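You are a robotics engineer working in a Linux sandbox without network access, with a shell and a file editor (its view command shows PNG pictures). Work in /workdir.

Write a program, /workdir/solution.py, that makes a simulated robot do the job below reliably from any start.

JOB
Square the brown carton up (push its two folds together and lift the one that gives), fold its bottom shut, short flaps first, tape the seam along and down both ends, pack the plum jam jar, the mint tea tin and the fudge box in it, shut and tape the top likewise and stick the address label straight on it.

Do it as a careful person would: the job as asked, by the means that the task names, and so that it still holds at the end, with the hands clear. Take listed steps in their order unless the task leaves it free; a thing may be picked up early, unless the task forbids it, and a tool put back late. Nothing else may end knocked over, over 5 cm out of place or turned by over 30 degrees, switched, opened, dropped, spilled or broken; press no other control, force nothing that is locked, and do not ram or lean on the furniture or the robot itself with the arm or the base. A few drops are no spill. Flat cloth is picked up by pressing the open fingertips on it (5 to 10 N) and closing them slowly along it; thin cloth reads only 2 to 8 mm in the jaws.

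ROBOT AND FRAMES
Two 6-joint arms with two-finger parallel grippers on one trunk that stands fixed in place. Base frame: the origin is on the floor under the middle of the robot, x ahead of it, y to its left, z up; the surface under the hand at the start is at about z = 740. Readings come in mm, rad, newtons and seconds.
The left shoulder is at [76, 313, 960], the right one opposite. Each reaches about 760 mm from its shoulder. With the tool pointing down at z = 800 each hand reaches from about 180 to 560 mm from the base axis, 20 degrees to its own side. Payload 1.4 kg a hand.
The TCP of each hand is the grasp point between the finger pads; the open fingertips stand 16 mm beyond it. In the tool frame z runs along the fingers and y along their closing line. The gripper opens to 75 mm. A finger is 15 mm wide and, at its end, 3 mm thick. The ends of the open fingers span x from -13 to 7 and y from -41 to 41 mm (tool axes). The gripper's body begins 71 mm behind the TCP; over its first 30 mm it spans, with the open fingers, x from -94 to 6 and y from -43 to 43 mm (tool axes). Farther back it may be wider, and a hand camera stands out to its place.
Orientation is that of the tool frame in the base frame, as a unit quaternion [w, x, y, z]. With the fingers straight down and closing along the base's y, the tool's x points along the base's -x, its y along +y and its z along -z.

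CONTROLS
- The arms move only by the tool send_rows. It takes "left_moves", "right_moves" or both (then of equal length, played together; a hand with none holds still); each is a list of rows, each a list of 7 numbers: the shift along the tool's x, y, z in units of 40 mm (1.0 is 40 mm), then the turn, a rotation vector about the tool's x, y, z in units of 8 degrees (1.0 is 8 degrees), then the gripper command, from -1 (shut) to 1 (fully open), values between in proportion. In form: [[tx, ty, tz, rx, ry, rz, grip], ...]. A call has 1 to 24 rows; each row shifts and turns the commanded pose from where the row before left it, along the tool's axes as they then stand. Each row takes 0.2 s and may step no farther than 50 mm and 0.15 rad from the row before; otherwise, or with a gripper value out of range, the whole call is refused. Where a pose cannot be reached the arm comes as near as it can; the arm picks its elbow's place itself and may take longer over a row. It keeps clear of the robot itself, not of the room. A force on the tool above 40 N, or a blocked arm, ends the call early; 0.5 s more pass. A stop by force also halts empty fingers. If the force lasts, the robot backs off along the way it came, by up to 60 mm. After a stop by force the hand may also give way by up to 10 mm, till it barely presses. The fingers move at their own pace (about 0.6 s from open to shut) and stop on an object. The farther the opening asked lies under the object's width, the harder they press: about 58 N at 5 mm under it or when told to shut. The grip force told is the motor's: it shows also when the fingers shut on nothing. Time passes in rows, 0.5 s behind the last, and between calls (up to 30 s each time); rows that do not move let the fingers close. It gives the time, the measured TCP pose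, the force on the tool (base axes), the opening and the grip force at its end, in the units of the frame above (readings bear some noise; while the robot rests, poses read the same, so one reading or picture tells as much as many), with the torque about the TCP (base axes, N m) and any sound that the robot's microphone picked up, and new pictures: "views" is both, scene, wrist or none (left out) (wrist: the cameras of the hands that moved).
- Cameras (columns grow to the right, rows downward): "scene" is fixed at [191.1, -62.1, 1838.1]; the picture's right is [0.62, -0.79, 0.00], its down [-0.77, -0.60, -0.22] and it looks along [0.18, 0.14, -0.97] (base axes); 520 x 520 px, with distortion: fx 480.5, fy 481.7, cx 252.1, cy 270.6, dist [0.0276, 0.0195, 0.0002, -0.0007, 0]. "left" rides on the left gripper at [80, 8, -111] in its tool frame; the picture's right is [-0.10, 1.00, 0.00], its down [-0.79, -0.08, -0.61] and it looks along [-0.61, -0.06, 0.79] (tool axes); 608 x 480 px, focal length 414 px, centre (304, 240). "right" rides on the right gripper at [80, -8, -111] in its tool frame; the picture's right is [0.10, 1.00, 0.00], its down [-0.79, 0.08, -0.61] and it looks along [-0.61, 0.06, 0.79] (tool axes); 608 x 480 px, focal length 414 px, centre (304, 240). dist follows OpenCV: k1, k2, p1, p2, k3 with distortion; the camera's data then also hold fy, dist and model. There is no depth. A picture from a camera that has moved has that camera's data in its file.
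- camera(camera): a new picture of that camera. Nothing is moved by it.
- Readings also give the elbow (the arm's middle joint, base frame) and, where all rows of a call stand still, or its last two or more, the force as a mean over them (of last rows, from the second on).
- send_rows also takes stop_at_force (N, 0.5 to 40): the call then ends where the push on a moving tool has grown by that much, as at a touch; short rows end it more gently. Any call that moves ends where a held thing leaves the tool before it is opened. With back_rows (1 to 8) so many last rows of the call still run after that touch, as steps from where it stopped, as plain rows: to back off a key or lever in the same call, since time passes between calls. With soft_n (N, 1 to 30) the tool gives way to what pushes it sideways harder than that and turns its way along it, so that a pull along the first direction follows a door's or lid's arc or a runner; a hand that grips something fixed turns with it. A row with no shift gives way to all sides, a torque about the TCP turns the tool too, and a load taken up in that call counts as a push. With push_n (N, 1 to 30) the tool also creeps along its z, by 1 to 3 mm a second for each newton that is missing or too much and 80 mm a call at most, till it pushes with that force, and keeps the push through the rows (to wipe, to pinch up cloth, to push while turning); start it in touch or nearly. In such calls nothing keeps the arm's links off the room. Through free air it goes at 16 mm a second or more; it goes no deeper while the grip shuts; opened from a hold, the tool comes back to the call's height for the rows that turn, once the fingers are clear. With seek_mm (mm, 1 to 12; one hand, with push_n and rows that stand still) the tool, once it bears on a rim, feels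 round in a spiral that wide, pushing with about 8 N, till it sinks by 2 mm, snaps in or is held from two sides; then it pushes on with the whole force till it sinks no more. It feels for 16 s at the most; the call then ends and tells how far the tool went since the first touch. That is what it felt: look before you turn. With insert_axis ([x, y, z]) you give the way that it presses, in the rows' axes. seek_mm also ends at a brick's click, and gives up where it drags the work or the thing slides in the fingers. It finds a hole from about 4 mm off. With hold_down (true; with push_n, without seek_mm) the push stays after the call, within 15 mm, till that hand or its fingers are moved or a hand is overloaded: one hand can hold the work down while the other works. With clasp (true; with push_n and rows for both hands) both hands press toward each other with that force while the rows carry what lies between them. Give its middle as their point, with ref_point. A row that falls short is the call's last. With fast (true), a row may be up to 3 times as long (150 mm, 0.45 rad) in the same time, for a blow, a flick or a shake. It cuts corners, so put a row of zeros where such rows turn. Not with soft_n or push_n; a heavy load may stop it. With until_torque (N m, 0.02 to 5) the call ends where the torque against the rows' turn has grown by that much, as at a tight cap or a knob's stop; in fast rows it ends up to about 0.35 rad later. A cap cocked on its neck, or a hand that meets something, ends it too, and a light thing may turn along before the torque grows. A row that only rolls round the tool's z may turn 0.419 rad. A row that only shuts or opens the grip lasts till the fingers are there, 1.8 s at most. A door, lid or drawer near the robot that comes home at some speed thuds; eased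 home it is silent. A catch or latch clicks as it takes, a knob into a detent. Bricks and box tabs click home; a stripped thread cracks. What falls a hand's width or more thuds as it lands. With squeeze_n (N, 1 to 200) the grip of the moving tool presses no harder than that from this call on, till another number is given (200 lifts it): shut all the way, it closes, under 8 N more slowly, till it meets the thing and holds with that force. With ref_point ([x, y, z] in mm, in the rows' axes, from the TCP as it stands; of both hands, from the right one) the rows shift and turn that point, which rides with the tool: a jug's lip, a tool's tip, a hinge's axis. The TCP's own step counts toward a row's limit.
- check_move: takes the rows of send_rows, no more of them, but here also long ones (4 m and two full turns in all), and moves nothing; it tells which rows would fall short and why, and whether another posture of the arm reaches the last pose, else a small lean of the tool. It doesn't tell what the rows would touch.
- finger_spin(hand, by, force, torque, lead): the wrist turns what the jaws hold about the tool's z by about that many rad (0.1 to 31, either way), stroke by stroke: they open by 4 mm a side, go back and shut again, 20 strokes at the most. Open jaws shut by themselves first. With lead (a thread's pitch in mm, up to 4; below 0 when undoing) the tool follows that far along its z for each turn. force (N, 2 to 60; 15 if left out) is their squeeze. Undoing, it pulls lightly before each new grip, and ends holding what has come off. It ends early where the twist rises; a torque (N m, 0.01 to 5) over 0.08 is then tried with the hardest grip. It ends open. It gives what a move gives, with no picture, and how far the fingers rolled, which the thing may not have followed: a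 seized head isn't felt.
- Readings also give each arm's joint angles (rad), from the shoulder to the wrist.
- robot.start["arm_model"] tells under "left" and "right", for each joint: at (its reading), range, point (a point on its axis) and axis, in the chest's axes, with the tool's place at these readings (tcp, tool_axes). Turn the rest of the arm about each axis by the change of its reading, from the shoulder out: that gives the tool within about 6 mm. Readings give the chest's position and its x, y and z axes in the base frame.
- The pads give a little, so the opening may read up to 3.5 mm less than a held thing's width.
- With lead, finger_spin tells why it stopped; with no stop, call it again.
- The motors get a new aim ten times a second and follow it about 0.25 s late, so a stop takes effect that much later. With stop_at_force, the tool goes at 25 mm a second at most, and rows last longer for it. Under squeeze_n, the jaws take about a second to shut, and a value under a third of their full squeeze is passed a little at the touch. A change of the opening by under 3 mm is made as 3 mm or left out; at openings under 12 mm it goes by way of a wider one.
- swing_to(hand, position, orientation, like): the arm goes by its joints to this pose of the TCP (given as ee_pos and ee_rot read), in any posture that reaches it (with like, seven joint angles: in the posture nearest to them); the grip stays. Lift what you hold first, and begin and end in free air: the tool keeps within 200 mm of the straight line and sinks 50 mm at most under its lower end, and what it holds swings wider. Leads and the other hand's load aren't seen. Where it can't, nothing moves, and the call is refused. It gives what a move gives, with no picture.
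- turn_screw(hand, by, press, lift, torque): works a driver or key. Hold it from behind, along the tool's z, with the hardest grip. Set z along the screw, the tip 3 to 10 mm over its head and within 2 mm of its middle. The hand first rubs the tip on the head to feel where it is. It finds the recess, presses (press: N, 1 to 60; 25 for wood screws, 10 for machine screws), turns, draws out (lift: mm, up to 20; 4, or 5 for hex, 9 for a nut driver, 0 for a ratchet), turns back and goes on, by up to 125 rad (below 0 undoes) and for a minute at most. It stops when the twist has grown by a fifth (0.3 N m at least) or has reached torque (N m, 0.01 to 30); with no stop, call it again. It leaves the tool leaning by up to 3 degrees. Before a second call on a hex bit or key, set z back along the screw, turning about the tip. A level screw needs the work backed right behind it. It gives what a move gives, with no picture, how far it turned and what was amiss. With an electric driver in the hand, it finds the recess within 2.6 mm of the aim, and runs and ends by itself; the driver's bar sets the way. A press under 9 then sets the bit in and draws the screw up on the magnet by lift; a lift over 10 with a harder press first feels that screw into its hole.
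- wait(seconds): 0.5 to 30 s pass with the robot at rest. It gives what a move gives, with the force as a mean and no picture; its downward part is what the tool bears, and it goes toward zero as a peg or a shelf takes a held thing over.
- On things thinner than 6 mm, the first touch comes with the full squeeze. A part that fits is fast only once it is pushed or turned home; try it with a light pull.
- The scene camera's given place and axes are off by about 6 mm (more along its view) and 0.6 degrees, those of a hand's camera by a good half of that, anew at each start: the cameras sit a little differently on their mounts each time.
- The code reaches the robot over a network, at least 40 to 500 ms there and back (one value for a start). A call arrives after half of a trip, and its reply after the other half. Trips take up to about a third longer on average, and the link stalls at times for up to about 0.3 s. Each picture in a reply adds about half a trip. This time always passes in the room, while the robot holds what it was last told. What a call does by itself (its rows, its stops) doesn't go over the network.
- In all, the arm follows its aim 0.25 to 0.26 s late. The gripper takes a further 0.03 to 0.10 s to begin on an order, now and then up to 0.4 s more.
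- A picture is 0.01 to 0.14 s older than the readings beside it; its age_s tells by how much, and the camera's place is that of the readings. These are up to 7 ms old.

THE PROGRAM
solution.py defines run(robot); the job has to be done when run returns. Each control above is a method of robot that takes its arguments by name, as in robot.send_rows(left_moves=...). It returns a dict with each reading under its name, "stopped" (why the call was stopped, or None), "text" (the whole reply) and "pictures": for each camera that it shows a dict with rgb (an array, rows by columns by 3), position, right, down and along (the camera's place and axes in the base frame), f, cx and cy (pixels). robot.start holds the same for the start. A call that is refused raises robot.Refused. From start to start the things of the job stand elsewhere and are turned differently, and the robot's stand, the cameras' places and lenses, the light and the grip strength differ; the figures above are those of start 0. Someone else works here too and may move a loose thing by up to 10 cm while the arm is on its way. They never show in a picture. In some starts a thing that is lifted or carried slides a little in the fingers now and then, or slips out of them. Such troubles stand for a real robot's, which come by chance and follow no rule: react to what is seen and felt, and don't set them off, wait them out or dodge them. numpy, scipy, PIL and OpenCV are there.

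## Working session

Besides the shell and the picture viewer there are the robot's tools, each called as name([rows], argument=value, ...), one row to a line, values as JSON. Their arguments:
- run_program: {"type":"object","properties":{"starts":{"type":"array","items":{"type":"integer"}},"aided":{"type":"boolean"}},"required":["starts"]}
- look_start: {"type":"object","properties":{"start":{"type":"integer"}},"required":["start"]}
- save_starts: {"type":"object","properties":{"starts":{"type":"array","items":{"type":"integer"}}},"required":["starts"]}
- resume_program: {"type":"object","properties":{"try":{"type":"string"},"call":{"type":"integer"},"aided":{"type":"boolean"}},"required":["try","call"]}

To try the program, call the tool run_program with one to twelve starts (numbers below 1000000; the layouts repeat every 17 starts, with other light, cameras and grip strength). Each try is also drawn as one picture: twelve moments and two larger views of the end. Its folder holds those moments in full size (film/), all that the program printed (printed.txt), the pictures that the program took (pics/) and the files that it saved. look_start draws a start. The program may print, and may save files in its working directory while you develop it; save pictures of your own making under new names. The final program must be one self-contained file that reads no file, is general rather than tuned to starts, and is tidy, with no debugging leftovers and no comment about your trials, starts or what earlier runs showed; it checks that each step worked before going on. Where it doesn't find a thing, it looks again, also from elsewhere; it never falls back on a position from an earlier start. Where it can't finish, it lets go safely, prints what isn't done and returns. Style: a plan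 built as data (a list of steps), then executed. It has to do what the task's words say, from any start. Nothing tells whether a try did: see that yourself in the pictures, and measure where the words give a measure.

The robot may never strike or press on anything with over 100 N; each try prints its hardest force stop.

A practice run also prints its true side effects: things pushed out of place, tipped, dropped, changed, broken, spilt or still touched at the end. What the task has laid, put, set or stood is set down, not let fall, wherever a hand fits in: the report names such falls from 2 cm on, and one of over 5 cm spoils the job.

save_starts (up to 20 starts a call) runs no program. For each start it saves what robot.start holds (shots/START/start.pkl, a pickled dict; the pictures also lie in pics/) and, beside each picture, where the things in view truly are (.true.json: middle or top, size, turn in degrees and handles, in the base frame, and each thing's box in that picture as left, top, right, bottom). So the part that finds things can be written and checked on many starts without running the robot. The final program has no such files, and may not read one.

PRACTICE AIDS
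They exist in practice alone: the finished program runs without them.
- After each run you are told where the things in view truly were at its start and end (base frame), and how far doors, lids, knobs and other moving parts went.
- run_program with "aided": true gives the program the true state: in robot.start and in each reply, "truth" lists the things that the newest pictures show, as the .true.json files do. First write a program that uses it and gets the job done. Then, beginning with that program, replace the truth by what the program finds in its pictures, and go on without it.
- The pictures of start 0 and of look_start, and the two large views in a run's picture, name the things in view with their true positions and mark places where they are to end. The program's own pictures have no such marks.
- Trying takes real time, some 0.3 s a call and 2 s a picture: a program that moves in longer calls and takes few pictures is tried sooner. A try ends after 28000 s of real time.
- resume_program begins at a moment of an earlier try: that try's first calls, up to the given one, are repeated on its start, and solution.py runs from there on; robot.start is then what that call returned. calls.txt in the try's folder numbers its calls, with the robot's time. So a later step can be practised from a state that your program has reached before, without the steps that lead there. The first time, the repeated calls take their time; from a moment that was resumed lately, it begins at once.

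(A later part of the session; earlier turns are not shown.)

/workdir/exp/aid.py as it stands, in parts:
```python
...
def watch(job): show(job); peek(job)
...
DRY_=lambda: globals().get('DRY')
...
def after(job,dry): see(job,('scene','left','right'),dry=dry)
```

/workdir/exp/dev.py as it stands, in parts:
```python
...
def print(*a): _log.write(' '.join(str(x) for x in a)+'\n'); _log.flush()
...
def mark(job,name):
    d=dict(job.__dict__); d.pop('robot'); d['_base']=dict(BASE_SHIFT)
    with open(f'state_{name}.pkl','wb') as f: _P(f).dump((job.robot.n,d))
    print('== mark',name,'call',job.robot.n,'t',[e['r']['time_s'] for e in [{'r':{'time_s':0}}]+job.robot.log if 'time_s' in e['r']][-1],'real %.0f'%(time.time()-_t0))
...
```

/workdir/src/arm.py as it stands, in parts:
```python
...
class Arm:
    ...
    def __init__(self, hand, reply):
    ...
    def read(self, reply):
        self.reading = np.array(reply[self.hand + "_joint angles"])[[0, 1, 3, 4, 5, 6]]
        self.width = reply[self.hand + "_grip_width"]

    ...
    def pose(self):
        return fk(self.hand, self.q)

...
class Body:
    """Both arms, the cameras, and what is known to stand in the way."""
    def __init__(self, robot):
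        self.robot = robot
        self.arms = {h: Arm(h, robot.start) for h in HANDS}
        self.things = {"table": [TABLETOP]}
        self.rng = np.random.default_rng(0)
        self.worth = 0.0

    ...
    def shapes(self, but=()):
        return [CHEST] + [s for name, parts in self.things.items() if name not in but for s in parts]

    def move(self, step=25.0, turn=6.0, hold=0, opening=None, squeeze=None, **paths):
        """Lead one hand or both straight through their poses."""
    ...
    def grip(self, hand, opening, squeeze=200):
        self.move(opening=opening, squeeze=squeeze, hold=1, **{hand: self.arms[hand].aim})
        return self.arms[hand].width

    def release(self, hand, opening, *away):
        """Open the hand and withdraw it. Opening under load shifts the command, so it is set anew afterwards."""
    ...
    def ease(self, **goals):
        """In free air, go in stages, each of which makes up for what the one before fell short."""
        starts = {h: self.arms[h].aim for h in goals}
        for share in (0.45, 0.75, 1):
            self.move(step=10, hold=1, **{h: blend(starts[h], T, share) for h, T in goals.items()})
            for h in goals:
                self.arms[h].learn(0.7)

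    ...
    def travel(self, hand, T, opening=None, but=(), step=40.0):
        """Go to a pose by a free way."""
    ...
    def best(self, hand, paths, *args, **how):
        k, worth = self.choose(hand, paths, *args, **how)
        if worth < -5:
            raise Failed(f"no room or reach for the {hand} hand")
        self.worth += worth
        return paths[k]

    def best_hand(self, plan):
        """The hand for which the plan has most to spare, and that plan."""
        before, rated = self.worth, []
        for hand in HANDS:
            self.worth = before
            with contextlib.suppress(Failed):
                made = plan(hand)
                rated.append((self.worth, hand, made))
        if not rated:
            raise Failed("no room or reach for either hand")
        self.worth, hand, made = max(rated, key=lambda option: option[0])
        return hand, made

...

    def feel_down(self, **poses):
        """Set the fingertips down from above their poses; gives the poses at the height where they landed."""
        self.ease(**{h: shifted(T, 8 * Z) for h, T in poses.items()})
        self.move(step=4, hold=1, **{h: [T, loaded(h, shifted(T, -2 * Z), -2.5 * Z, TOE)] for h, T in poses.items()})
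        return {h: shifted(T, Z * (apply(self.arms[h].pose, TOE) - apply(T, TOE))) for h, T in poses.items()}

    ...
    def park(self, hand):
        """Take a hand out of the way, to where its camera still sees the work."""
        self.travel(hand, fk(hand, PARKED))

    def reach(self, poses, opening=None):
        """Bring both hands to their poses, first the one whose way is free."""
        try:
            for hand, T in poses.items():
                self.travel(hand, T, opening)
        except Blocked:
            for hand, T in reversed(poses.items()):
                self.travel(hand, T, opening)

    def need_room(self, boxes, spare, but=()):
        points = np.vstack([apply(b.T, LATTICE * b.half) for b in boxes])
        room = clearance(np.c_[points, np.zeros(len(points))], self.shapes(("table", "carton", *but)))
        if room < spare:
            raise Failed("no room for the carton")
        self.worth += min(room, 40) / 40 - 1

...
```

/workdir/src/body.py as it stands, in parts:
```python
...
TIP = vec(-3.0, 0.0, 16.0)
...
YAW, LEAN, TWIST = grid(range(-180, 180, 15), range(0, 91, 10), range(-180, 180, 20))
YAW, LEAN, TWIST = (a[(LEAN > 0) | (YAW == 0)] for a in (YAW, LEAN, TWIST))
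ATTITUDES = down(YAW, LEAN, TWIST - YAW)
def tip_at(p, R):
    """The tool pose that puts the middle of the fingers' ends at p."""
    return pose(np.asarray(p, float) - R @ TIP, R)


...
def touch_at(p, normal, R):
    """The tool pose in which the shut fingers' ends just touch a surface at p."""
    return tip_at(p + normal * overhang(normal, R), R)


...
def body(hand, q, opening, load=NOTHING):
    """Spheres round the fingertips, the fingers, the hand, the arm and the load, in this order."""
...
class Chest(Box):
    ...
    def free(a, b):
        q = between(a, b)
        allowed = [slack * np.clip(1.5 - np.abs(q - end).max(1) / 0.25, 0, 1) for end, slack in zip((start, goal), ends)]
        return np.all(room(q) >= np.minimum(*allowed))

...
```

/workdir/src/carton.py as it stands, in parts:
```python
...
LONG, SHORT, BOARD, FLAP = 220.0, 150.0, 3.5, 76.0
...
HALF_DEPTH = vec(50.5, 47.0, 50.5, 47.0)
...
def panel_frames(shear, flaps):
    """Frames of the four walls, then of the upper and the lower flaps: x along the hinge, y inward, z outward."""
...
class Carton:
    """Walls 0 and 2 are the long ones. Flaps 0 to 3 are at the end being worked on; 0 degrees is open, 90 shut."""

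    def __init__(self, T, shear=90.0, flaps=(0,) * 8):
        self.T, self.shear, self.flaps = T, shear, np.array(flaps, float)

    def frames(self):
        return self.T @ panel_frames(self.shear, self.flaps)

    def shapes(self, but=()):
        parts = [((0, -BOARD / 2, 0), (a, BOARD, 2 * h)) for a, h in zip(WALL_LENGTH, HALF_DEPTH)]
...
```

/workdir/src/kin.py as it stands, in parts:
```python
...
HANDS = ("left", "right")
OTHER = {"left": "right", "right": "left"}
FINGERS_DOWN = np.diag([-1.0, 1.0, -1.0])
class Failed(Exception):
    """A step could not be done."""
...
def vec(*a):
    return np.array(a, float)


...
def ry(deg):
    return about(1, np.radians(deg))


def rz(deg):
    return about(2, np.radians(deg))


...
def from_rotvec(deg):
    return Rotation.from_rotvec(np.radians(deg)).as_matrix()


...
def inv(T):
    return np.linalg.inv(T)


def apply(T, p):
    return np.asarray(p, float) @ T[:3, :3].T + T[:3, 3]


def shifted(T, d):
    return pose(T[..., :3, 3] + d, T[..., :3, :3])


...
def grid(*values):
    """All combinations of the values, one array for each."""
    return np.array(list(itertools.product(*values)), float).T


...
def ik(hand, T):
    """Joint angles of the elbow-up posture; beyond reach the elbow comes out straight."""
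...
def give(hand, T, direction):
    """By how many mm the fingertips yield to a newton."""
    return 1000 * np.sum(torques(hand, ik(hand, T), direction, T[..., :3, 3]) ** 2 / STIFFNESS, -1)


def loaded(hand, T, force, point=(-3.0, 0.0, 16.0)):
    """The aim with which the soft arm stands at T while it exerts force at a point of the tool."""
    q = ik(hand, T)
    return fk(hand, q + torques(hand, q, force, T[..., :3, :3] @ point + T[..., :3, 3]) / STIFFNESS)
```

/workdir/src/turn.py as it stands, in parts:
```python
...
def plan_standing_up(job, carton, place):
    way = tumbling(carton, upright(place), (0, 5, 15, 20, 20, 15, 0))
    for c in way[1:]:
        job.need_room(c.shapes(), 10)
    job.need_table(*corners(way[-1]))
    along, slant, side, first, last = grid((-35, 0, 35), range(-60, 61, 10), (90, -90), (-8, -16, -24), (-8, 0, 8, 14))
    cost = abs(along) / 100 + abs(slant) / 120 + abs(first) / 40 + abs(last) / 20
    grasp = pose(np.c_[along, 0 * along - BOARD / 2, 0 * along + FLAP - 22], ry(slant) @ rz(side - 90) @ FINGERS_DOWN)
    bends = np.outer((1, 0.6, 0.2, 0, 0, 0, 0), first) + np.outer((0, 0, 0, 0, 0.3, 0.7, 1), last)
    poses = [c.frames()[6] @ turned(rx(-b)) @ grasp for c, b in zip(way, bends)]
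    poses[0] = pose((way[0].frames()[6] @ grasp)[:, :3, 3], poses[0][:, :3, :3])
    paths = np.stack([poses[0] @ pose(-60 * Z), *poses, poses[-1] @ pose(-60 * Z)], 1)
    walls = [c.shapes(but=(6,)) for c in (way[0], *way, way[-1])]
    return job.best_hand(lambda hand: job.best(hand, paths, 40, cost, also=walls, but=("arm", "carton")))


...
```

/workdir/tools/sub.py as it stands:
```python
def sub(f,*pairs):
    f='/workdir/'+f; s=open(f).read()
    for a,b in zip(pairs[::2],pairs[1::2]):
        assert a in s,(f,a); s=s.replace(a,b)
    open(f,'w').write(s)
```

View /tmp/m.png

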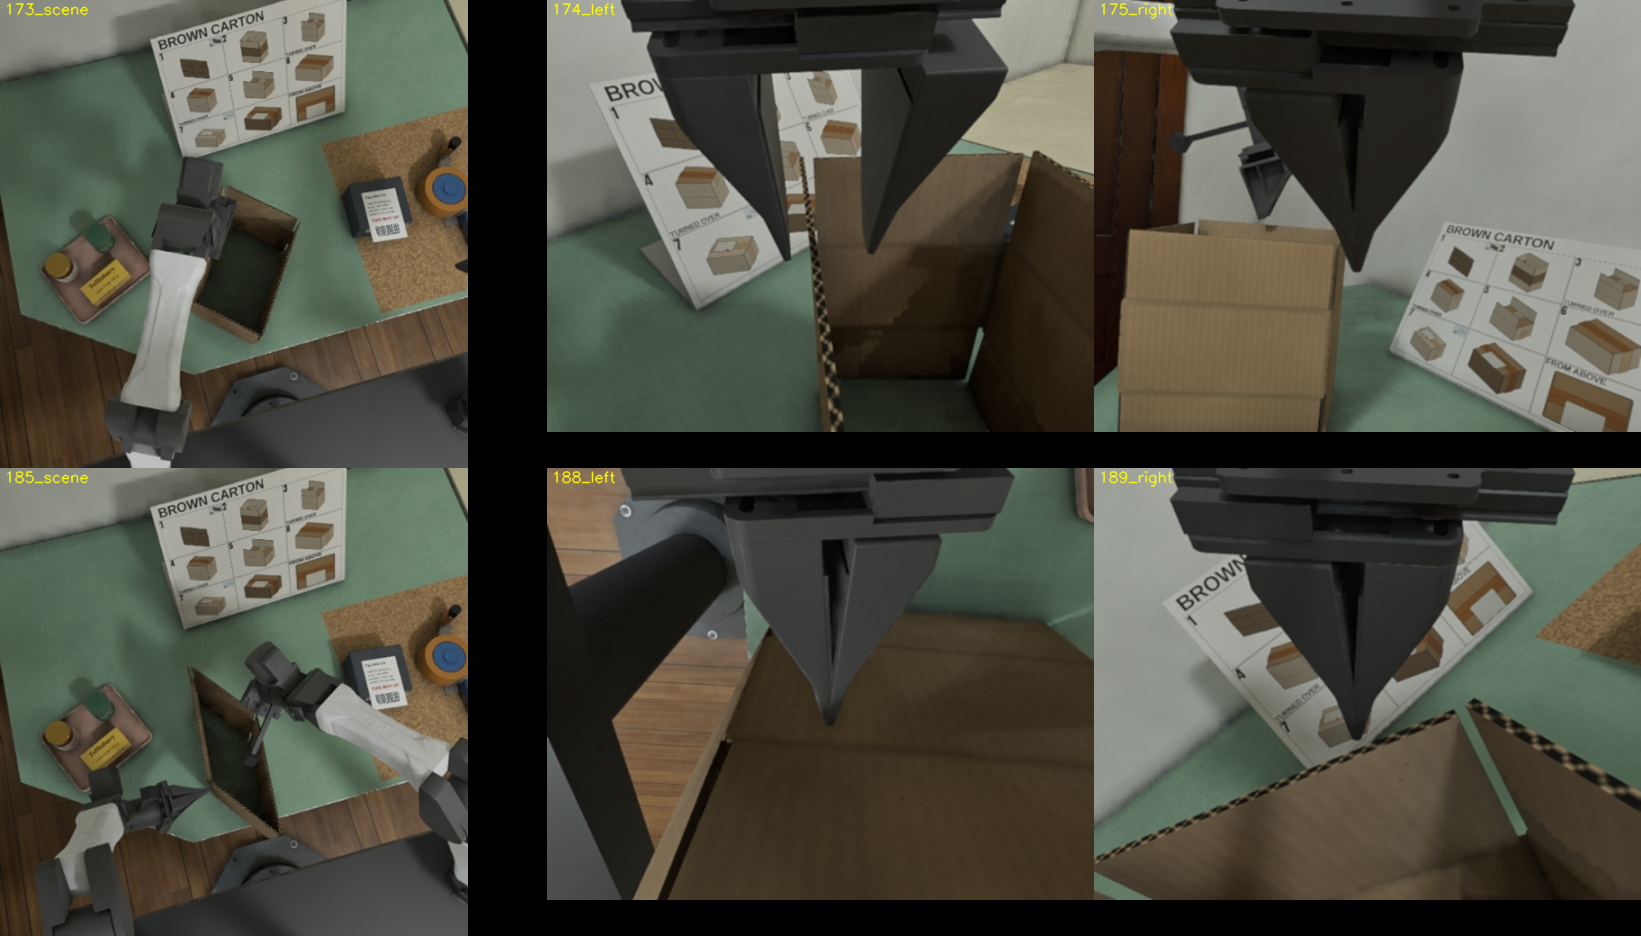

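```bash
cd /workdir && for r in 012 013 014 015 016; do d=$(ls -d runs/${r}*); echo "== $r"; grep -h RESUME= $d/solution.py | tail -1; cat $d/out.txt 2>/dev/null | grep '^ *A ' | cut -c1-150 | tail -14; done; cat exp/e9.py; cat exp/f1.py | head -60
```

```text
== 012
RESUME=('011_start10',20)
     A C[449.0, 85.0, 757.0] y-89.0 t8 bbf=0 btf=0 bw=152 fbf=1 lbf=0 ltf=0 lw=27 rbf=0 rtf=0 rw=27
     A C[458.0, 122.0, 760.0] y-94.0 t10 bbf=0 btf=0 bw=152 fbf=1 lbf=0 ltf=0 lw=27 rbf=0 rtf=0 rw=27
     A C[458.0, 124.0, 748.0] y-94.0 t3 bbf=0 btf=0 bw=152 fbf=1 lbf=0 ltf=0 lw=27 rbf=0 rtf=0 rw=27
     A bbf=0 btf=0 bw=152 fbf=1 ftf=0 lbf=0 ltf=0 lw=27 rbf=0 rtf=0 rw=27
     A bbf=0 btf=0 bw=152 fbf=1 ftf=0 lbf=0 ltf=0 lw=27 rbf=0 rtf=0 rw=27
     A bbf=0 btf=0 bw=152 fbf=1 ftf=0 lbf=0 ltf=0 lw=27 rbf=0 rtf=0 rw=27
== 013
RESUME=('011_start10',36)
     A C[459.0, 28.0, 742.0] y-90.0 t0 bbf=0 btf=0 bw=91 fbf=1 lbf=0 ltf=0 lw=89 rbf=0 rtf=0 rw=89
     A C[470.0, 43.0, 785.0] y-78.0 t23 bbf=0 btf=0 bw=123 fbf=1 ftf=1 lbf=0 ltf=0 lw=56 rbf=1 rtf=0 rw=56
     A C[436.0, 86.0, 742.0] y-87.0 t0 bbf=0 btf=0 bw=105 fbf=0 ftf=1 lbf=0 ltf=0 lw=74 rbf=1 rtf=0 rw=74
     A C[436.0, 86.0, 742.0] y-87.0 t0 bbf=0 btf=0 bw=105 fbf=0 ftf=1 lbf=0 ltf=0 lw=74 rbf=1 rtf=0 rw=74
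     A C[440.0, 98.0, 742.0] y-86.0 t0 bbf=0 btf=0 bw=114 fbf=0 ftf=0 lbf=0 ltf=3 lw=65 rbf=1 rtf=0 rw=65
     A C[420.0, 139.0, 742.0] y-116.0 t0 bbf=0 btf=0 bw=127 fbf=0 ftf=0 lbf=0 ltf=1 lw=53 rtf=0 rw=53
== 014
RESUME=('011_start10',36)
     A C[459.0, 28.0, 742.0] y-90.0 t0 bbf=0 btf=0 bw=91 fbf=1 lbf=0 ltf=0 lw=89 rbf=0 rtf=0 rw=89
     A C[459.0, 28.0, 742.0] y-90.0 t0 bbf=0 btf=0 bw=91 fbf=1 lbf=0 ltf=0 lw=89 rbf=0 rtf=0 rw=89
     A C[457.0, 30.0, 743.0] y-92.0 t1 bbf=-17 btf=0 bw=89 fbf=1 lbf=0 ltf=0 lw=90 rbf=0 rtf=0 rw=90
     A C[405.0, 30.0, 782.0] y-88.0 t21 bbf=-12 btf=0 bw=91 fbf=1 lbf=0 ltf=0 lw=88 rbf=0 rtf=0 rw=88
     A C[379.0, 31.0, 809.0] y-84.0 t33 bbf=-11 btf=0 bw=91 fbf=1 lbf=0 ltf=0 lw=88 rbf=0 rtf=0 rw=88
     A C[377.0, 32.0, 837.0] y-83.0 t44 bbf=-8 btf=0 bw=88 fbf=1 ftf=5 lbf=0 ltf=0 lw=92
     A C[387.0, 21.0, 855.0] y-82.0 t53 bbf=-5 btf=0 bw=80 fbf=1 ftf=7 lbf=0 ltf=0 lw=99 rbf=0 rw=99
     A C[417.0, 21.0, 874.0] y-84.0 t68 bbf=1 btf=0 bw=80 fbf=1 lbf=0 ltf=0 lw=99 rbf=0 rtf=0 rw=99
     A C[337.0, 45.0, 866.0] y-95.0 t90 bbf=-2 btf=0 bw=92 fbf=1 lbf=0 ltf=0 lw=88 rbf=0 rtf=0 rw=88
     A C[337.0, 45.0, 866.0] y-95.0 t90 bbf=-2 btf=0 bw=92 fbf=1 ftf=1 lbf=0 ltf=0 lw=88 rbf=0 rtf=0 rw=88
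== 015
RESUME=('014_start10',50)
     A C[337.0, 45.0, 866.0] y-95.0 t90 bbf=-2 btf=0 bw=92 fbf=1 lbf=0 ltf=0 lw=88 rbf=0 rtf=0 rw=88
     A C[335.0, 118.0, 866.0] y-85.0 t90 bbf=-2 btf=0 bw=94 fbf=0 ftf=0 lbf=17 lw=85 rbf=0 rtf=0 rw=85
     A C[335.0, 118.0, 866.0] y-85.0 t90 bbf=-2 btf=0 bw=94 fbf=0 lbf=17 ltf=0 lw=85 rbf=0 rtf=0 rw=85
     A C[335.0, 118.0, 866.0] y-85.0 t90 bbf=-2 btf=0 bw=94 fbf=0 ftf=0 lbf=17 lw=85 rbf=0 rtf=0 rw=85
     A C[335.0, 118.0, 866.0] y-85.0 t90 bbf=-2 btf=0 bw=94 fbf=0 lbf=17 ltf=0 lw=85 rbf=0 rtf=0 rw=85
     A C[335.0, 124.0, 870.0] y-85.0 t90 bbf=-2 btf=0 bw=94 fbf=0 ftf=0 lbf=21 lw=85 rbf=3 rtf=0 rw=85
     A C[335.0, 122.0, 866.0] y-84.0 t90 bbf=-2 btf=0 bw=94 fbf=0 ftf=0 lbf=18 lw=85 rbf=1 rtf=0 rw=85
     A C[336.0, 130.0, 866.0] y-84.0 t90 bbf=-2 btf=1 bw=94 fbf=0 ftf=0 lbf=26 lw=85 rbf=4 rtf=0 rw=85
     A C[336.0, 120.0, 866.0] y-80.0 t90 bbf=-2 btf=1 bw=94 fbf=0 ftf=0 lbf=18 lw=85 rbf=1 rtf=0 rw=85
     A C[336.0, 125.0, 866.0] y-80.0 t90 bbf=-2 btf=1 bw=95 fbf=0 ftf=0 lbf=24 lw=84 rbf=5 rtf=0 rw=84
     A C[336.0, 121.0, 866.0] y-79.0 t90 bbf=-2 btf=1 bw=95 fbf=0 ftf=0 lbf=18 lw=84 rbf=1 rtf=0 rw=84
     A C[336.0, 121.0, 866.0] y-79.0 t90 bbf=-2 btf=1 bw=95 fbf=0 ftf=0 lbf=18 lw=84 rbf=1 rtf=0 rw=84
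== 016
RESUME=('014_start10',50)
     A C[337.0, 45.0, 866.0] y-95.0 t90 bbf=-2 bw=92 fbf=1 ftf=1 lbf=0 ltf=0 lw=88 rbf=0 rtf=0 rw=88
     A C[347.0, 56.0, 866.0] y-95.0 t90 bbf=-2 bw=94 fbf=-3 ftf=0 lbf=60 ltf=0 lw=85 rbf=24 rtf=0 rw=85
     A C[344.0, 62.0, 866.0] y-95.0 t90 bbf=-2 bw=94 fbf=-1 ftf=0 lbf=31 ltf=0 lw=85 rbf=9 rtf=0 rw=85
     A C[355.0, 68.0, 866.0] y-94.0 t90 bbf=-2 btf=1 bw=93 fbf=-1 ftf=0 lbf=75 ltf=0 lw=87 rbf=20 rtf=0 rw=87
     A C[351.0, 74.0, 866.0] y-95.0 t90 bbf=-2 bw=93 fbf=-1 ftf=0 lbf=43 ltf=0 lw=86 rbf=9 rtf=0 rw=86
     A C[361.0, 106.0, 866.0] y-95.0 t90 bbf=-2 btf=1 bw=95 fbf=-1 ftf=0 lbf=43 ltf=0 lw=84 rbf=15 rtf=0 rw=84
     A C[361.0, 123.0, 866.0] y-97.0 t90 bbf=-2 bw=94 fbf=-1 ftf=0 lbf=41 ltf=0 lw=85 rbf=9 rtf=0 rw=85
     A C[357.0, 127.0, 866.0] y-95.0 t90 bbf=-2 btf=1 bw=95 fbf=-1 ftf=0 lbf=41 lw=84 rbf=10 rtf=0 rw=84
     A C[357.0, 129.0, 866.0] y-94.0 t90 bbf=-2 bw=95 fbf=-1 ftf=0 lbf=41 ltf=0 lw=84 rbf=9 rtf=0 rw=84
     A C[357.0, 129.0, 866.0] y-94.0 t90 bbf=-2 btf=1 bw=95 fbf=-1 ftf=0 lbf=41 lw=84 rbf=9 rtf=0 rw=84
     A C[357.0, 129.0, 866.0] y-94.0 t90 bbf=-2 bw=95 fbf=-1 ftf=0 lbf=41 ltf=0 lw=84 rbf=9 rtf=0 rw=84
     A C[357.0, 129.0, 866.0] y-94.0 t90 bbf=-2 bw=95 fbf=-1 ftf=0 lbf=41 ltf=0 lw=84 rbf=9 rtf=0 rw=84
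RESUME=('014_start10',50)
S=pose((414,35.5,0),rot(Z,-5))
def sh(h,phi,off=0,r=55,lean=28):
    s=SIDE[h];a=np.radians(phi);o=3.5+3+off
    R=down(70*s,lean)
    return S@pose(vec(0,-s*(110-r*np.sin(a)+o*np.cos(a)),913+r*np.cos(a)+o*np.sin(a))-R@TIP,R)
def both(B,phis,off=0,**kw): 
    B.go(left=[sh('left',p,off) for p in phis],right=[sh('right',p,off) for p in phis],**kw);B.angles()
def main(B):
    obstacles(10)
    B.go(right=shifted(B.cmd['right'],vec(0,-40,50)))
    B.go(left=shifted(sh("left",0,35,lean=45),vec(0,0,45)),right=shifted(sh("right",0,35,lean=45),vec(0,0,45)),grip=-1)
    both(B,[0],22,views='both')
    for phi,t in((90,1),(90,10),(115,1),(140,1),(140,10)):
        both(B,np.linspace(0,phi,7),step=12,views='scene');B.call('wait',seconds=t)
        both(B,np.linspace(phi,0,5),15,step=20,views='scene')
    B.call('wait',seconds=20);B.cam('scene');B.angles()
RESUME=('19','survey')
def main(job):
    rng=np.random.default_rng(0)
    for p,att in (((320,120,830),(-10,25,80)),((480,200,860),(-30,40,0)),((430,150,980),(-60,70,-40))):
        P={h:tip_at(vec(*p)*(1,s,1),down(att[0]*s,att[1],att[2]*s)) for h,s in (('left',1),('right',-1))}
        job.reach(P,0)
        for k in range(24):
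            job.move(step=6,hold=1,**{h:shifted(T,rng.normal(0,(3,10)[k%8>3],3)) for h,T in P.items()})
```

```bash
cd /workdir && cat > src/flaps.py <<'E'

# ---------------------------------------------------------------- folding the flaps

CREASE_TORQUE = vec(360, 250, 360, 250)  # N mm
SPRING_BACK = 21.0
PUSH_RADIUS = 56.0
FINGER_EDGES = np.vstack([np.linspace((a, 3 * s, 16), (b, 17 * s, -30), 8) for a, b in ((7, 7), (-13, -68)) for s in (1, -1)])
FOLD_TO = vec(90, 125, 90, 125)


def folded(carton, k, angle, held=None):
    """The carton with flap k at that angle; if a wall is held, also come square about that wall."""
    flaps = carton.flaps.copy()
    flaps[k] = angle
    if held is None:
        return Carton(carton.T, carton.shear, flaps)
    return Carton(carton.frames()[held] @ inv(panel_frames(90, flaps)[held]), 90, flaps)


def plan_push(job, hand, stages, k):
    """A hand's way with flap k through the stages, after two poses that lead up to it."""
    stages = stages[:1] * 2 + stages
    faces, angles = np.array([c.frames()[4 + k] for c in stages]), np.array([c.flaps[k] for c in stages])
    hinge, normals = faces[-1, :3, 0], -faces[:, :3, 1]
    tilt, along, n = grid((0, 25), (-18, 0, 18), np.flatnonzero(LEAN <= 50))
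    R = np.stack([from_rotvec(-np.outer(tilt * a / angles[-1], hinge)) @ ATTITUDES[n.astype(int)] for a in angles], 1)
    edges = (FINGER_EDGES - TIP) @ (np.swapaxes(R, -1, -2) @ faces[:, :3, :3])
    stand_off = np.where(edges[..., 2] < FLAP - PUSH_RADIUS, edges[..., 1], 0).max(-1)
    fit = np.all(stand_off < np.interp(angles, (20, 80), (28 if k % 2 else 11, 11)), 1)
    spots = np.array([apply(F, (0, -BOARD, PUSH_RADIUS)) for F in faces]) + along[:, None, None] * hinge
    paths = tip_at(spots + (stand_off + 10 * (np.arange(len(stages)) < 2))[..., None] * normals, R)[fit]
    paths[:, 0] = paths[:, 0] @ pose(-45 * Z)
    cost = tilt / 90 + abs(along) / 60 + LEAN[n.astype(int)] / 200 + stand_off.mean(1) / 30
    return job.best(hand, paths, 0, cost[fit], want=12, also=[c.shapes(but=(4 + k,)) for c in stages], but=("arm", "carton"))


def pinches(along, slant, side, depth=22):
    """Grasps of a flap, in its frame."""
    return pose(np.c_[along, 0 * along - BOARD / 2, 0 * along + FLAP - depth], ry(slant) @ rz(side) @ FINGERS_DOWN)


def plan_pinch(job, hand, stages, held, others):
    along, slant, side = grid(range(-90, 91, 15), range(-70, 71, 10), (0, 180))
    grasps = stages[0].frames()[4 + held] @ pinches(along, slant, side)
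    swept = [s for c in stages[::2] for s in c.shapes(but=(4 + held,))]
    return job.best(hand, np.stack([grasps @ pose(-55 * Z), grasps], 1), 26, abs(slant) / 150 + abs(along) / 200,
                    other=others, also=[stages[0].shapes(but=(4 + held,)), swept], but=("carton",))


def plan_backstop(job, hand, carton, k, spot, others):
    wall = carton.frames()[(k + 2) % 4]
    outward = -wall[:3, 1]
    R = ATTITUDES[ATTITUDES[:, :, 2] @ outward < -0.25]
    touch = touch_at(apply(wall, (apply(inv(wall), spot)[0], -BOARD, HALF_DEPTH[k] - 12)), outward, R)
    paths = np.stack([shifted(touch, 15 * outward) @ pose(-40 * Z), touch], 1)
    return job.best(hand, paths, 0, give(hand, touch, outward) / 5, want=12, other=others,
                    also=[carton.shapes()] * 2, but=("carton",))


def plan_fold(job, carton, k):
    """The pushing hand, its way, the other hand's hold and the stages of the fold.

    Until a short flap is in, the carton must be held by the long flap for which the push squares it.
    """
    def plan(hand, held):
        stages = [carton] + [folded(carton, k, a, held) for a in np.linspace(carton.flaps[k], FOLD_TO[k], 7)[1:]]
        path = plan_push(job, hand, stages, k)
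        others = body(hand, ik(hand, path[::2]), 0).reshape(-1, 4)
        if held is None:
            return hand, path, plan_backstop(job, OTHER[hand], carton, k, apply(path[2], TIP), others), stages
        return hand, path, plan_pinch(job, OTHER[hand], stages, held, others), stages

    walls = [None] if k % 2 == 0 else [k - 1] if carton.flaps[(k + 2) % 4] < 60 and not carton.taped else [0, 2]
    return job.best_of(plan, itertools.product(HANDS, walls))


def fold_flap(job, k):
    """Push a flap shut, and a short one beyond, while the other hand holds the carton."""
    hand, path, hold, stages = plan_fold(job, job.carton, k)
    other, pinching = OTHER[hand], k % 2
    job.reach({hand: path[0], other: hold[0]}, {hand: 0, other: 26 * pinching})
    job.ease(**{hand: path[1], other: hold[1]})
    if pinching and not 1 < job.grip(other, 0) < 7:
        job.release(other, 26, hold[0])
        raise Failed("the fingers missed the long flap")
    angles, inward = np.array([c.flaps[k] for c in stages]), stages[-1].frames()[k, :3, 1]
    sizes = CREASE_TORQUE[k] / PUSH_RADIUS * np.clip((angles - angles[0]) / SPRING_BACK, 0, 1)
    forces = [size * c.frames()[4 + k, :3, 1] for size, c in zip(sizes, stages)]
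    spots = [apply(inv(hold[1]), apply(T, TIP)) if pinching else TIP for T in path[2:]]
    job.move(step=7, hold=5, **{hand: [loaded(hand, T, f) for T, f in zip(path[2:], forces)],
                                other: [loaded(other, hold[1], -max(f @ inward, 0) * inward, p) for f, p in zip(forces, spots)]})
    job.watch()
    back = path[2:][angles > angles[-1] - 50][::-1]
    job.move(step=14, **{hand: [*back, shifted(back[-1], 60 * Z)], other: [hold[1], *[hold[pinching]] * len(back)]})
    if pinching:
        job.release(other, 26, hold[0])
E
cat > /tmp/s.py <<'E'
exec(open('/workdir/tools/sub.py').read())
s=open('src/arm.py').read()
a=s.index('    def best_hand(self'); b=s.index('    def feel_down(self')
s=s[:a]+'''    def best_of(self, plan, options, enough=None):
        """Of the plans that can be made for the options (or of the first so many), the one with most to spare."""
        before, rated = self.worth, []
        for option in options:
            self.worth = before
            with contextlib.suppress(Failed):
                made = plan(*option)
                rated.append((self.worth, made))
            if len(rated) == enough:
                break
        if not rated:
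            raise Failed("no room or reach for the hands")
        self.worth, made = max(rated, key=lambda option: option[0])
        return made

    def best_place(self, places, plan, enough=12):
        return self.best_of(lambda *place: (plan(vec(*place)), vec(*place)), places, enough)[1]

'''+s[b:]
a=s.index('    def reach(self'); b=s.index('    def need_room(self')
s=s[:a]+'''    def reach(self, poses, opening):
        """Bring both hands to their poses, first the one whose way is free."""
        openings = opening if isinstance(opening, dict) else dict.fromkeys(poses, opening)
        try:
            for hand, T in poses.items():
                self.travel(hand, T, openings[hand])
        except Blocked:
            self.park(list(poses)[-1])
            for hand, T in poses.items():
                self.travel(hand, T, openings[hand])

'''+s[b:]
open('src/arm.py','w').write(s)
sub('src/turn.py','''    return job.best_hand(lambda hand: job.best(hand, paths, 40, cost, also=walls, but=("arm", "carton")))''',
'''    return job.best_of(lambda hand: (hand, job.best(hand, paths, 40, cost, also=walls, but=("arm", "carton"))), zip(HANDS))''',
'''grid((-35, 0, 35), range(-60, 61, 10), (90, -90),''','''grid((-35, 0, 35), range(-60, 61, 10), (0, 180),''',
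'''pose(np.c_[along, 0 * along - BOARD / 2, 0 * along + FLAP - 22], ry(slant) @ rz(side - 90) @ FINGERS_DOWN)''','pinches(along, slant, side)')
sub('src/carton.py','''    def __init__(self, T, shear=90.0, flaps=(0,) * 8):
        self.T, self.shear, self.flaps = T, shear, np.array(flaps, float)
''','''    def __init__(self, T, shear=90.0, flaps=(0,) * 8):
        self.T, self.shear, self.flaps = T, shear, np.array(flaps, float)

    @property
    def taped(self):
        return self.flaps[4:].min() > 60
''')
E
python3 /tmp/s.py
cat > exp/t2.py <<'E'
RESUME=('36','up')
def main(job):
    if DRY_(): Body.grip=lambda *a:3
    for k in (3,1,0,2):
        job.worth=0; t=time.time(); h,P,S,_=plan_fold(job,job.carton,k); print('#',k,h,'%.2f %.1fs'%(job.worth,time.time()-t),P[2,:3,2],P[-1,:3,2],P[2,:3,0],S[1,:3,2],apply(inv(job.carton.T),S[1,:3,3]))
        fold_flap(job,k); after(job,folded(job.carton,k,(55,84)[k%2],2)); mark(job,f'flap{k}')
        if not DRY_() and job.carton.flaps[k]<40: break
E
tools/b exp/t2.py 10
```

```text
resume 036_start10 call 139
                                        ~~~~~~~~~^^^^^^^^^^^^^^^^^^
  File "solution.py", line 1373, in plan_fold
    return job.best_of(plan, itertools.product(HANDS, walls))
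           ~~~~~~~~~~~^^^^^^^^^^^^^^^^^^^^^^^^^^^^^^^^^^^^^^^
  File "solution.py", line 674, in best_of
    raise Failed("no room or reach for the hands")
sol.Failed: no room or reach for the hands
```

```bash
cd /workdir && ls && wc -l src/*.py exp/*.py tools/* 2>/dev/null && cat src/flaps.py && cat exp/t2.py
```

```text
__pycache__
exp
old
pics
runs
shots
solution.py
src
start0
tools
   295 src/arm.py
   166 src/body.py
   119 src/calib.py
    55 src/cam.py
    47 src/carton.py
    82 src/fit.py
    96 src/flaps.py
    83 src/gun.py
   211 src/kin.py
   159 src/square.py
    35 src/survey.py
    47 src/turn.py
    58 exp/aid.py
   121 exp/base.py
    25 exp/c1.py
    72 exp/dev.py
    65 exp/e1.py
    31 exp/e2.py
    20 exp/e3.py
    24 exp/e4.py
    16 exp/e5.py
    12 exp/e6.py
    25 exp/e7.py
    20 exp/e8.py
    17 exp/e9.py
     8 exp/f1.py
    13 exp/g1.py
    19 exp/g2.py
    32 exp/q1.py
    23 exp/q2.py
    21 exp/q3.py
    37 exp/q4.py
    35 exp/q5.py
    12 exp/q6.py
     6 exp/q7.py
     3 exp/s1.py
     9 exp/t1.py
     7 exp/t2.py
     2 tools/b
    54 tools/ba.py
     4 tools/build.sh
    24 tools/calcheck.py
    27 tools/common.py
    18 tools/crop.py
    32 tools/dry
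     2 tools/last
    17 tools/mont.py
    18 tools/ortho.py
     5 tools/sub.py
    10 tools/tips.py
    73 tools/truth.pkl
  2412 total

# ---------------------------------------------------------------- folding the flaps

CREASE_TORQUE = vec(360, 250, 360, 250)  # N mm
SPRING_BACK = 21.0
PUSH_RADIUS = 56.0
FINGER_EDGES = np.vstack([np.linspace((a, 3 * s, 16), (b, 17 * s, -30), 8) for a, b in ((7, 7), (-13, -68)) for s in (1, -1)])
FOLD_TO = vec(90, 125, 90, 125)


def folded(carton, k, angle, held=None):
    """The carton with flap k at that angle; if a wall is held, also come square about that wall."""
    flaps = carton.flaps.copy()
    flaps[k] = angle
    if held is None:
        return Carton(carton.T, carton.shear, flaps)
    return Carton(carton.frames()[held] @ inv(panel_frames(90, flaps)[held]), 90, flaps)


def plan_push(job, hand, stages, k):
    """A hand's way with flap k through the stages, after two poses that lead up to it."""
    stages = stages[:1] * 2 + stages
    faces, angles = np.array([c.frames()[4 + k] for c in stages]), np.array([c.flaps[k] for c in stages])
    hinge, normals = faces[-1, :3, 0], -faces[:, :3, 1]
    tilt, along, n = grid((0, 25), (-18, 0, 18), np.flatnonzero(LEAN <= 50))
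    R = np.stack([from_rotvec(-np.outer(tilt * a / angles[-1], hinge)) @ ATTITUDES[n.astype(int)] for a in angles], 1)
    edges = (FINGER_EDGES - TIP) @ (np.swapaxes(R, -1, -2) @ faces[:, :3, :3])
    stand_off = np.where(edges[..., 2] < FLAP - PUSH_RADIUS, edges[..., 1], 0).max(-1)
    fit = np.all(stand_off < np.interp(angles, (20, 80), (28 if k % 2 else 11, 11)), 1)
    spots = np.array([apply(F, (0, -BOARD, PUSH_RADIUS)) for F in faces]) + along[:, None, None] * hinge
    paths = tip_at(spots + (stand_off + 10 * (np.arange(len(stages)) < 2))[..., None] * normals, R)[fit]
    paths[:, 0] = paths[:, 0] @ pose(-45 * Z)
    cost = tilt / 90 + abs(along) / 60 + LEAN[n.astype(int)] / 200 + stand_off.mean(1) / 30
    return job.best(hand, paths, 0, cost[fit], want=12, also=[c.shapes(but=(4 + k,)) for c in stages], but=("arm", "carton"))


def pinches(along, slant, side, depth=22):
    """Grasps of a flap, in its frame."""
    return pose(np.c_[along, 0 * along - BOARD / 2, 0 * along + FLAP - depth], ry(slant) @ rz(side) @ FINGERS_DOWN)


def plan_pinch(job, hand, stages, held, others):
    along, slant, side = grid(range(-90, 91, 15), range(-70, 71, 10), (0, 180))
    grasps = stages[0].frames()[4 + held] @ pinches(along, slant, side)
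    swept = [s for c in stages[::2] for s in c.shapes(but=(4 + held,))]
    return job.best(hand, np.stack([grasps @ pose(-55 * Z), grasps], 1), 26, abs(slant) / 150 + abs(along) / 200,
                    other=others, also=[stages[0].shapes(but=(4 + held,)), swept], but=("carton",))


def plan_backstop(job, hand, carton, k, spot, others):
    wall = carton.frames()[(k + 2) % 4]
    outward = -wall[:3, 1]
    R = ATTITUDES[ATTITUDES[:, :, 2] @ outward < -0.25]
    touch = touch_at(apply(wall, (apply(inv(wall), spot)[0], -BOARD, HALF_DEPTH[k] - 12)), outward, R)
    paths = np.stack([shifted(touch, 15 * outward) @ pose(-40 * Z), touch], 1)
    return job.best(hand, paths, 0, give(hand, touch, outward) / 5, want=12, other=others,
                    also=[carton.shapes()] * 2, but=("carton",))


def plan_fold(job, carton, k):
    """The pushing hand, its way, the other hand's hold and the stages of the fold.

    Until a short flap is in, the carton must be held by the long flap for which the push squares it.
    """
    def plan(hand, held):
        stages = [carton] + [folded(carton, k, a, held) for a in np.linspace(carton.flaps[k], FOLD_TO[k], 7)[1:]]
        path = plan_push(job, hand, stages, k)
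        others = body(hand, ik(hand, path[::2]), 0).reshape(-1, 4)
        if held is None:
            return hand, path, plan_backstop(job, OTHER[hand], carton, k, apply(path[2], TIP), others), stages
        return hand, path, plan_pinch(job, OTHER[hand], stages, held, others), stages

    walls = [None] if k % 2 == 0 else [k - 1] if carton.flaps[(k + 2) % 4] < 60 and not carton.taped else [0, 2]
    return job.best_of(plan, itertools.product(HANDS, walls))


def fold_flap(job, k):
    """Push a flap shut, and a short one beyond, while the other hand holds the carton."""
    hand, path, hold, stages = plan_fold(job, job.carton, k)
    other, pinching = OTHER[hand], k % 2
    job.reach({hand: path[0], other: hold[0]}, {hand: 0, other: 26 * pinching})
    job.ease(**{hand: path[1], other: hold[1]})
    if pinching and not 1 < job.grip(other, 0) < 7:
        job.release(other, 26, hold[0])
        raise Failed("the fingers missed the long flap")
    angles, inward = np.array([c.flaps[k] for c in stages]), stages[-1].frames()[k, :3, 1]
    sizes = CREASE_TORQUE[k] / PUSH_RADIUS * np.clip((angles - angles[0]) / SPRING_BACK, 0, 1)
    forces = [size * c.frames()[4 + k, :3, 1] for size, c in zip(sizes, stages)]
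    spots = [apply(inv(hold[1]), apply(T, TIP)) if pinching else TIP for T in path[2:]]
    job.move(step=7, hold=5, **{hand: [loaded(hand, T, f) for T, f in zip(path[2:], forces)],
                                other: [loaded(other, hold[1], -max(f @ inward, 0) * inward, p) for f, p in zip(forces, spots)]})
    job.watch()
    back = path[2:][angles > angles[-1] - 50][::-1]
    job.move(step=14, **{hand: [*back, shifted(back[-1], 60 * Z)], other: [hold[1], *[hold[pinching]] * len(back)]})
    if pinching:
        job.release(other, 26, hold[0])
RESUME=('36','up')
def main(job):
    if DRY_(): Body.grip=lambda *a:3
    for k in (3,1,0,2):
        job.worth=0; t=time.time(); h,P,S,_=plan_fold(job,job.carton,k); print('#',k,h,'%.2f %.1fs'%(job.worth,time.time()-t),P[2,:3,2],P[-1,:3,2],P[2,:3,0],S[1,:3,2],apply(inv(job.carton.T),S[1,:3,3]))
        fold_flap(job,k); after(job,folded(job.carton,k,(55,84)[k%2],2)); mark(job,f'flap{k}')
        if not DRY_() and job.carton.flaps[k]<40: break
```

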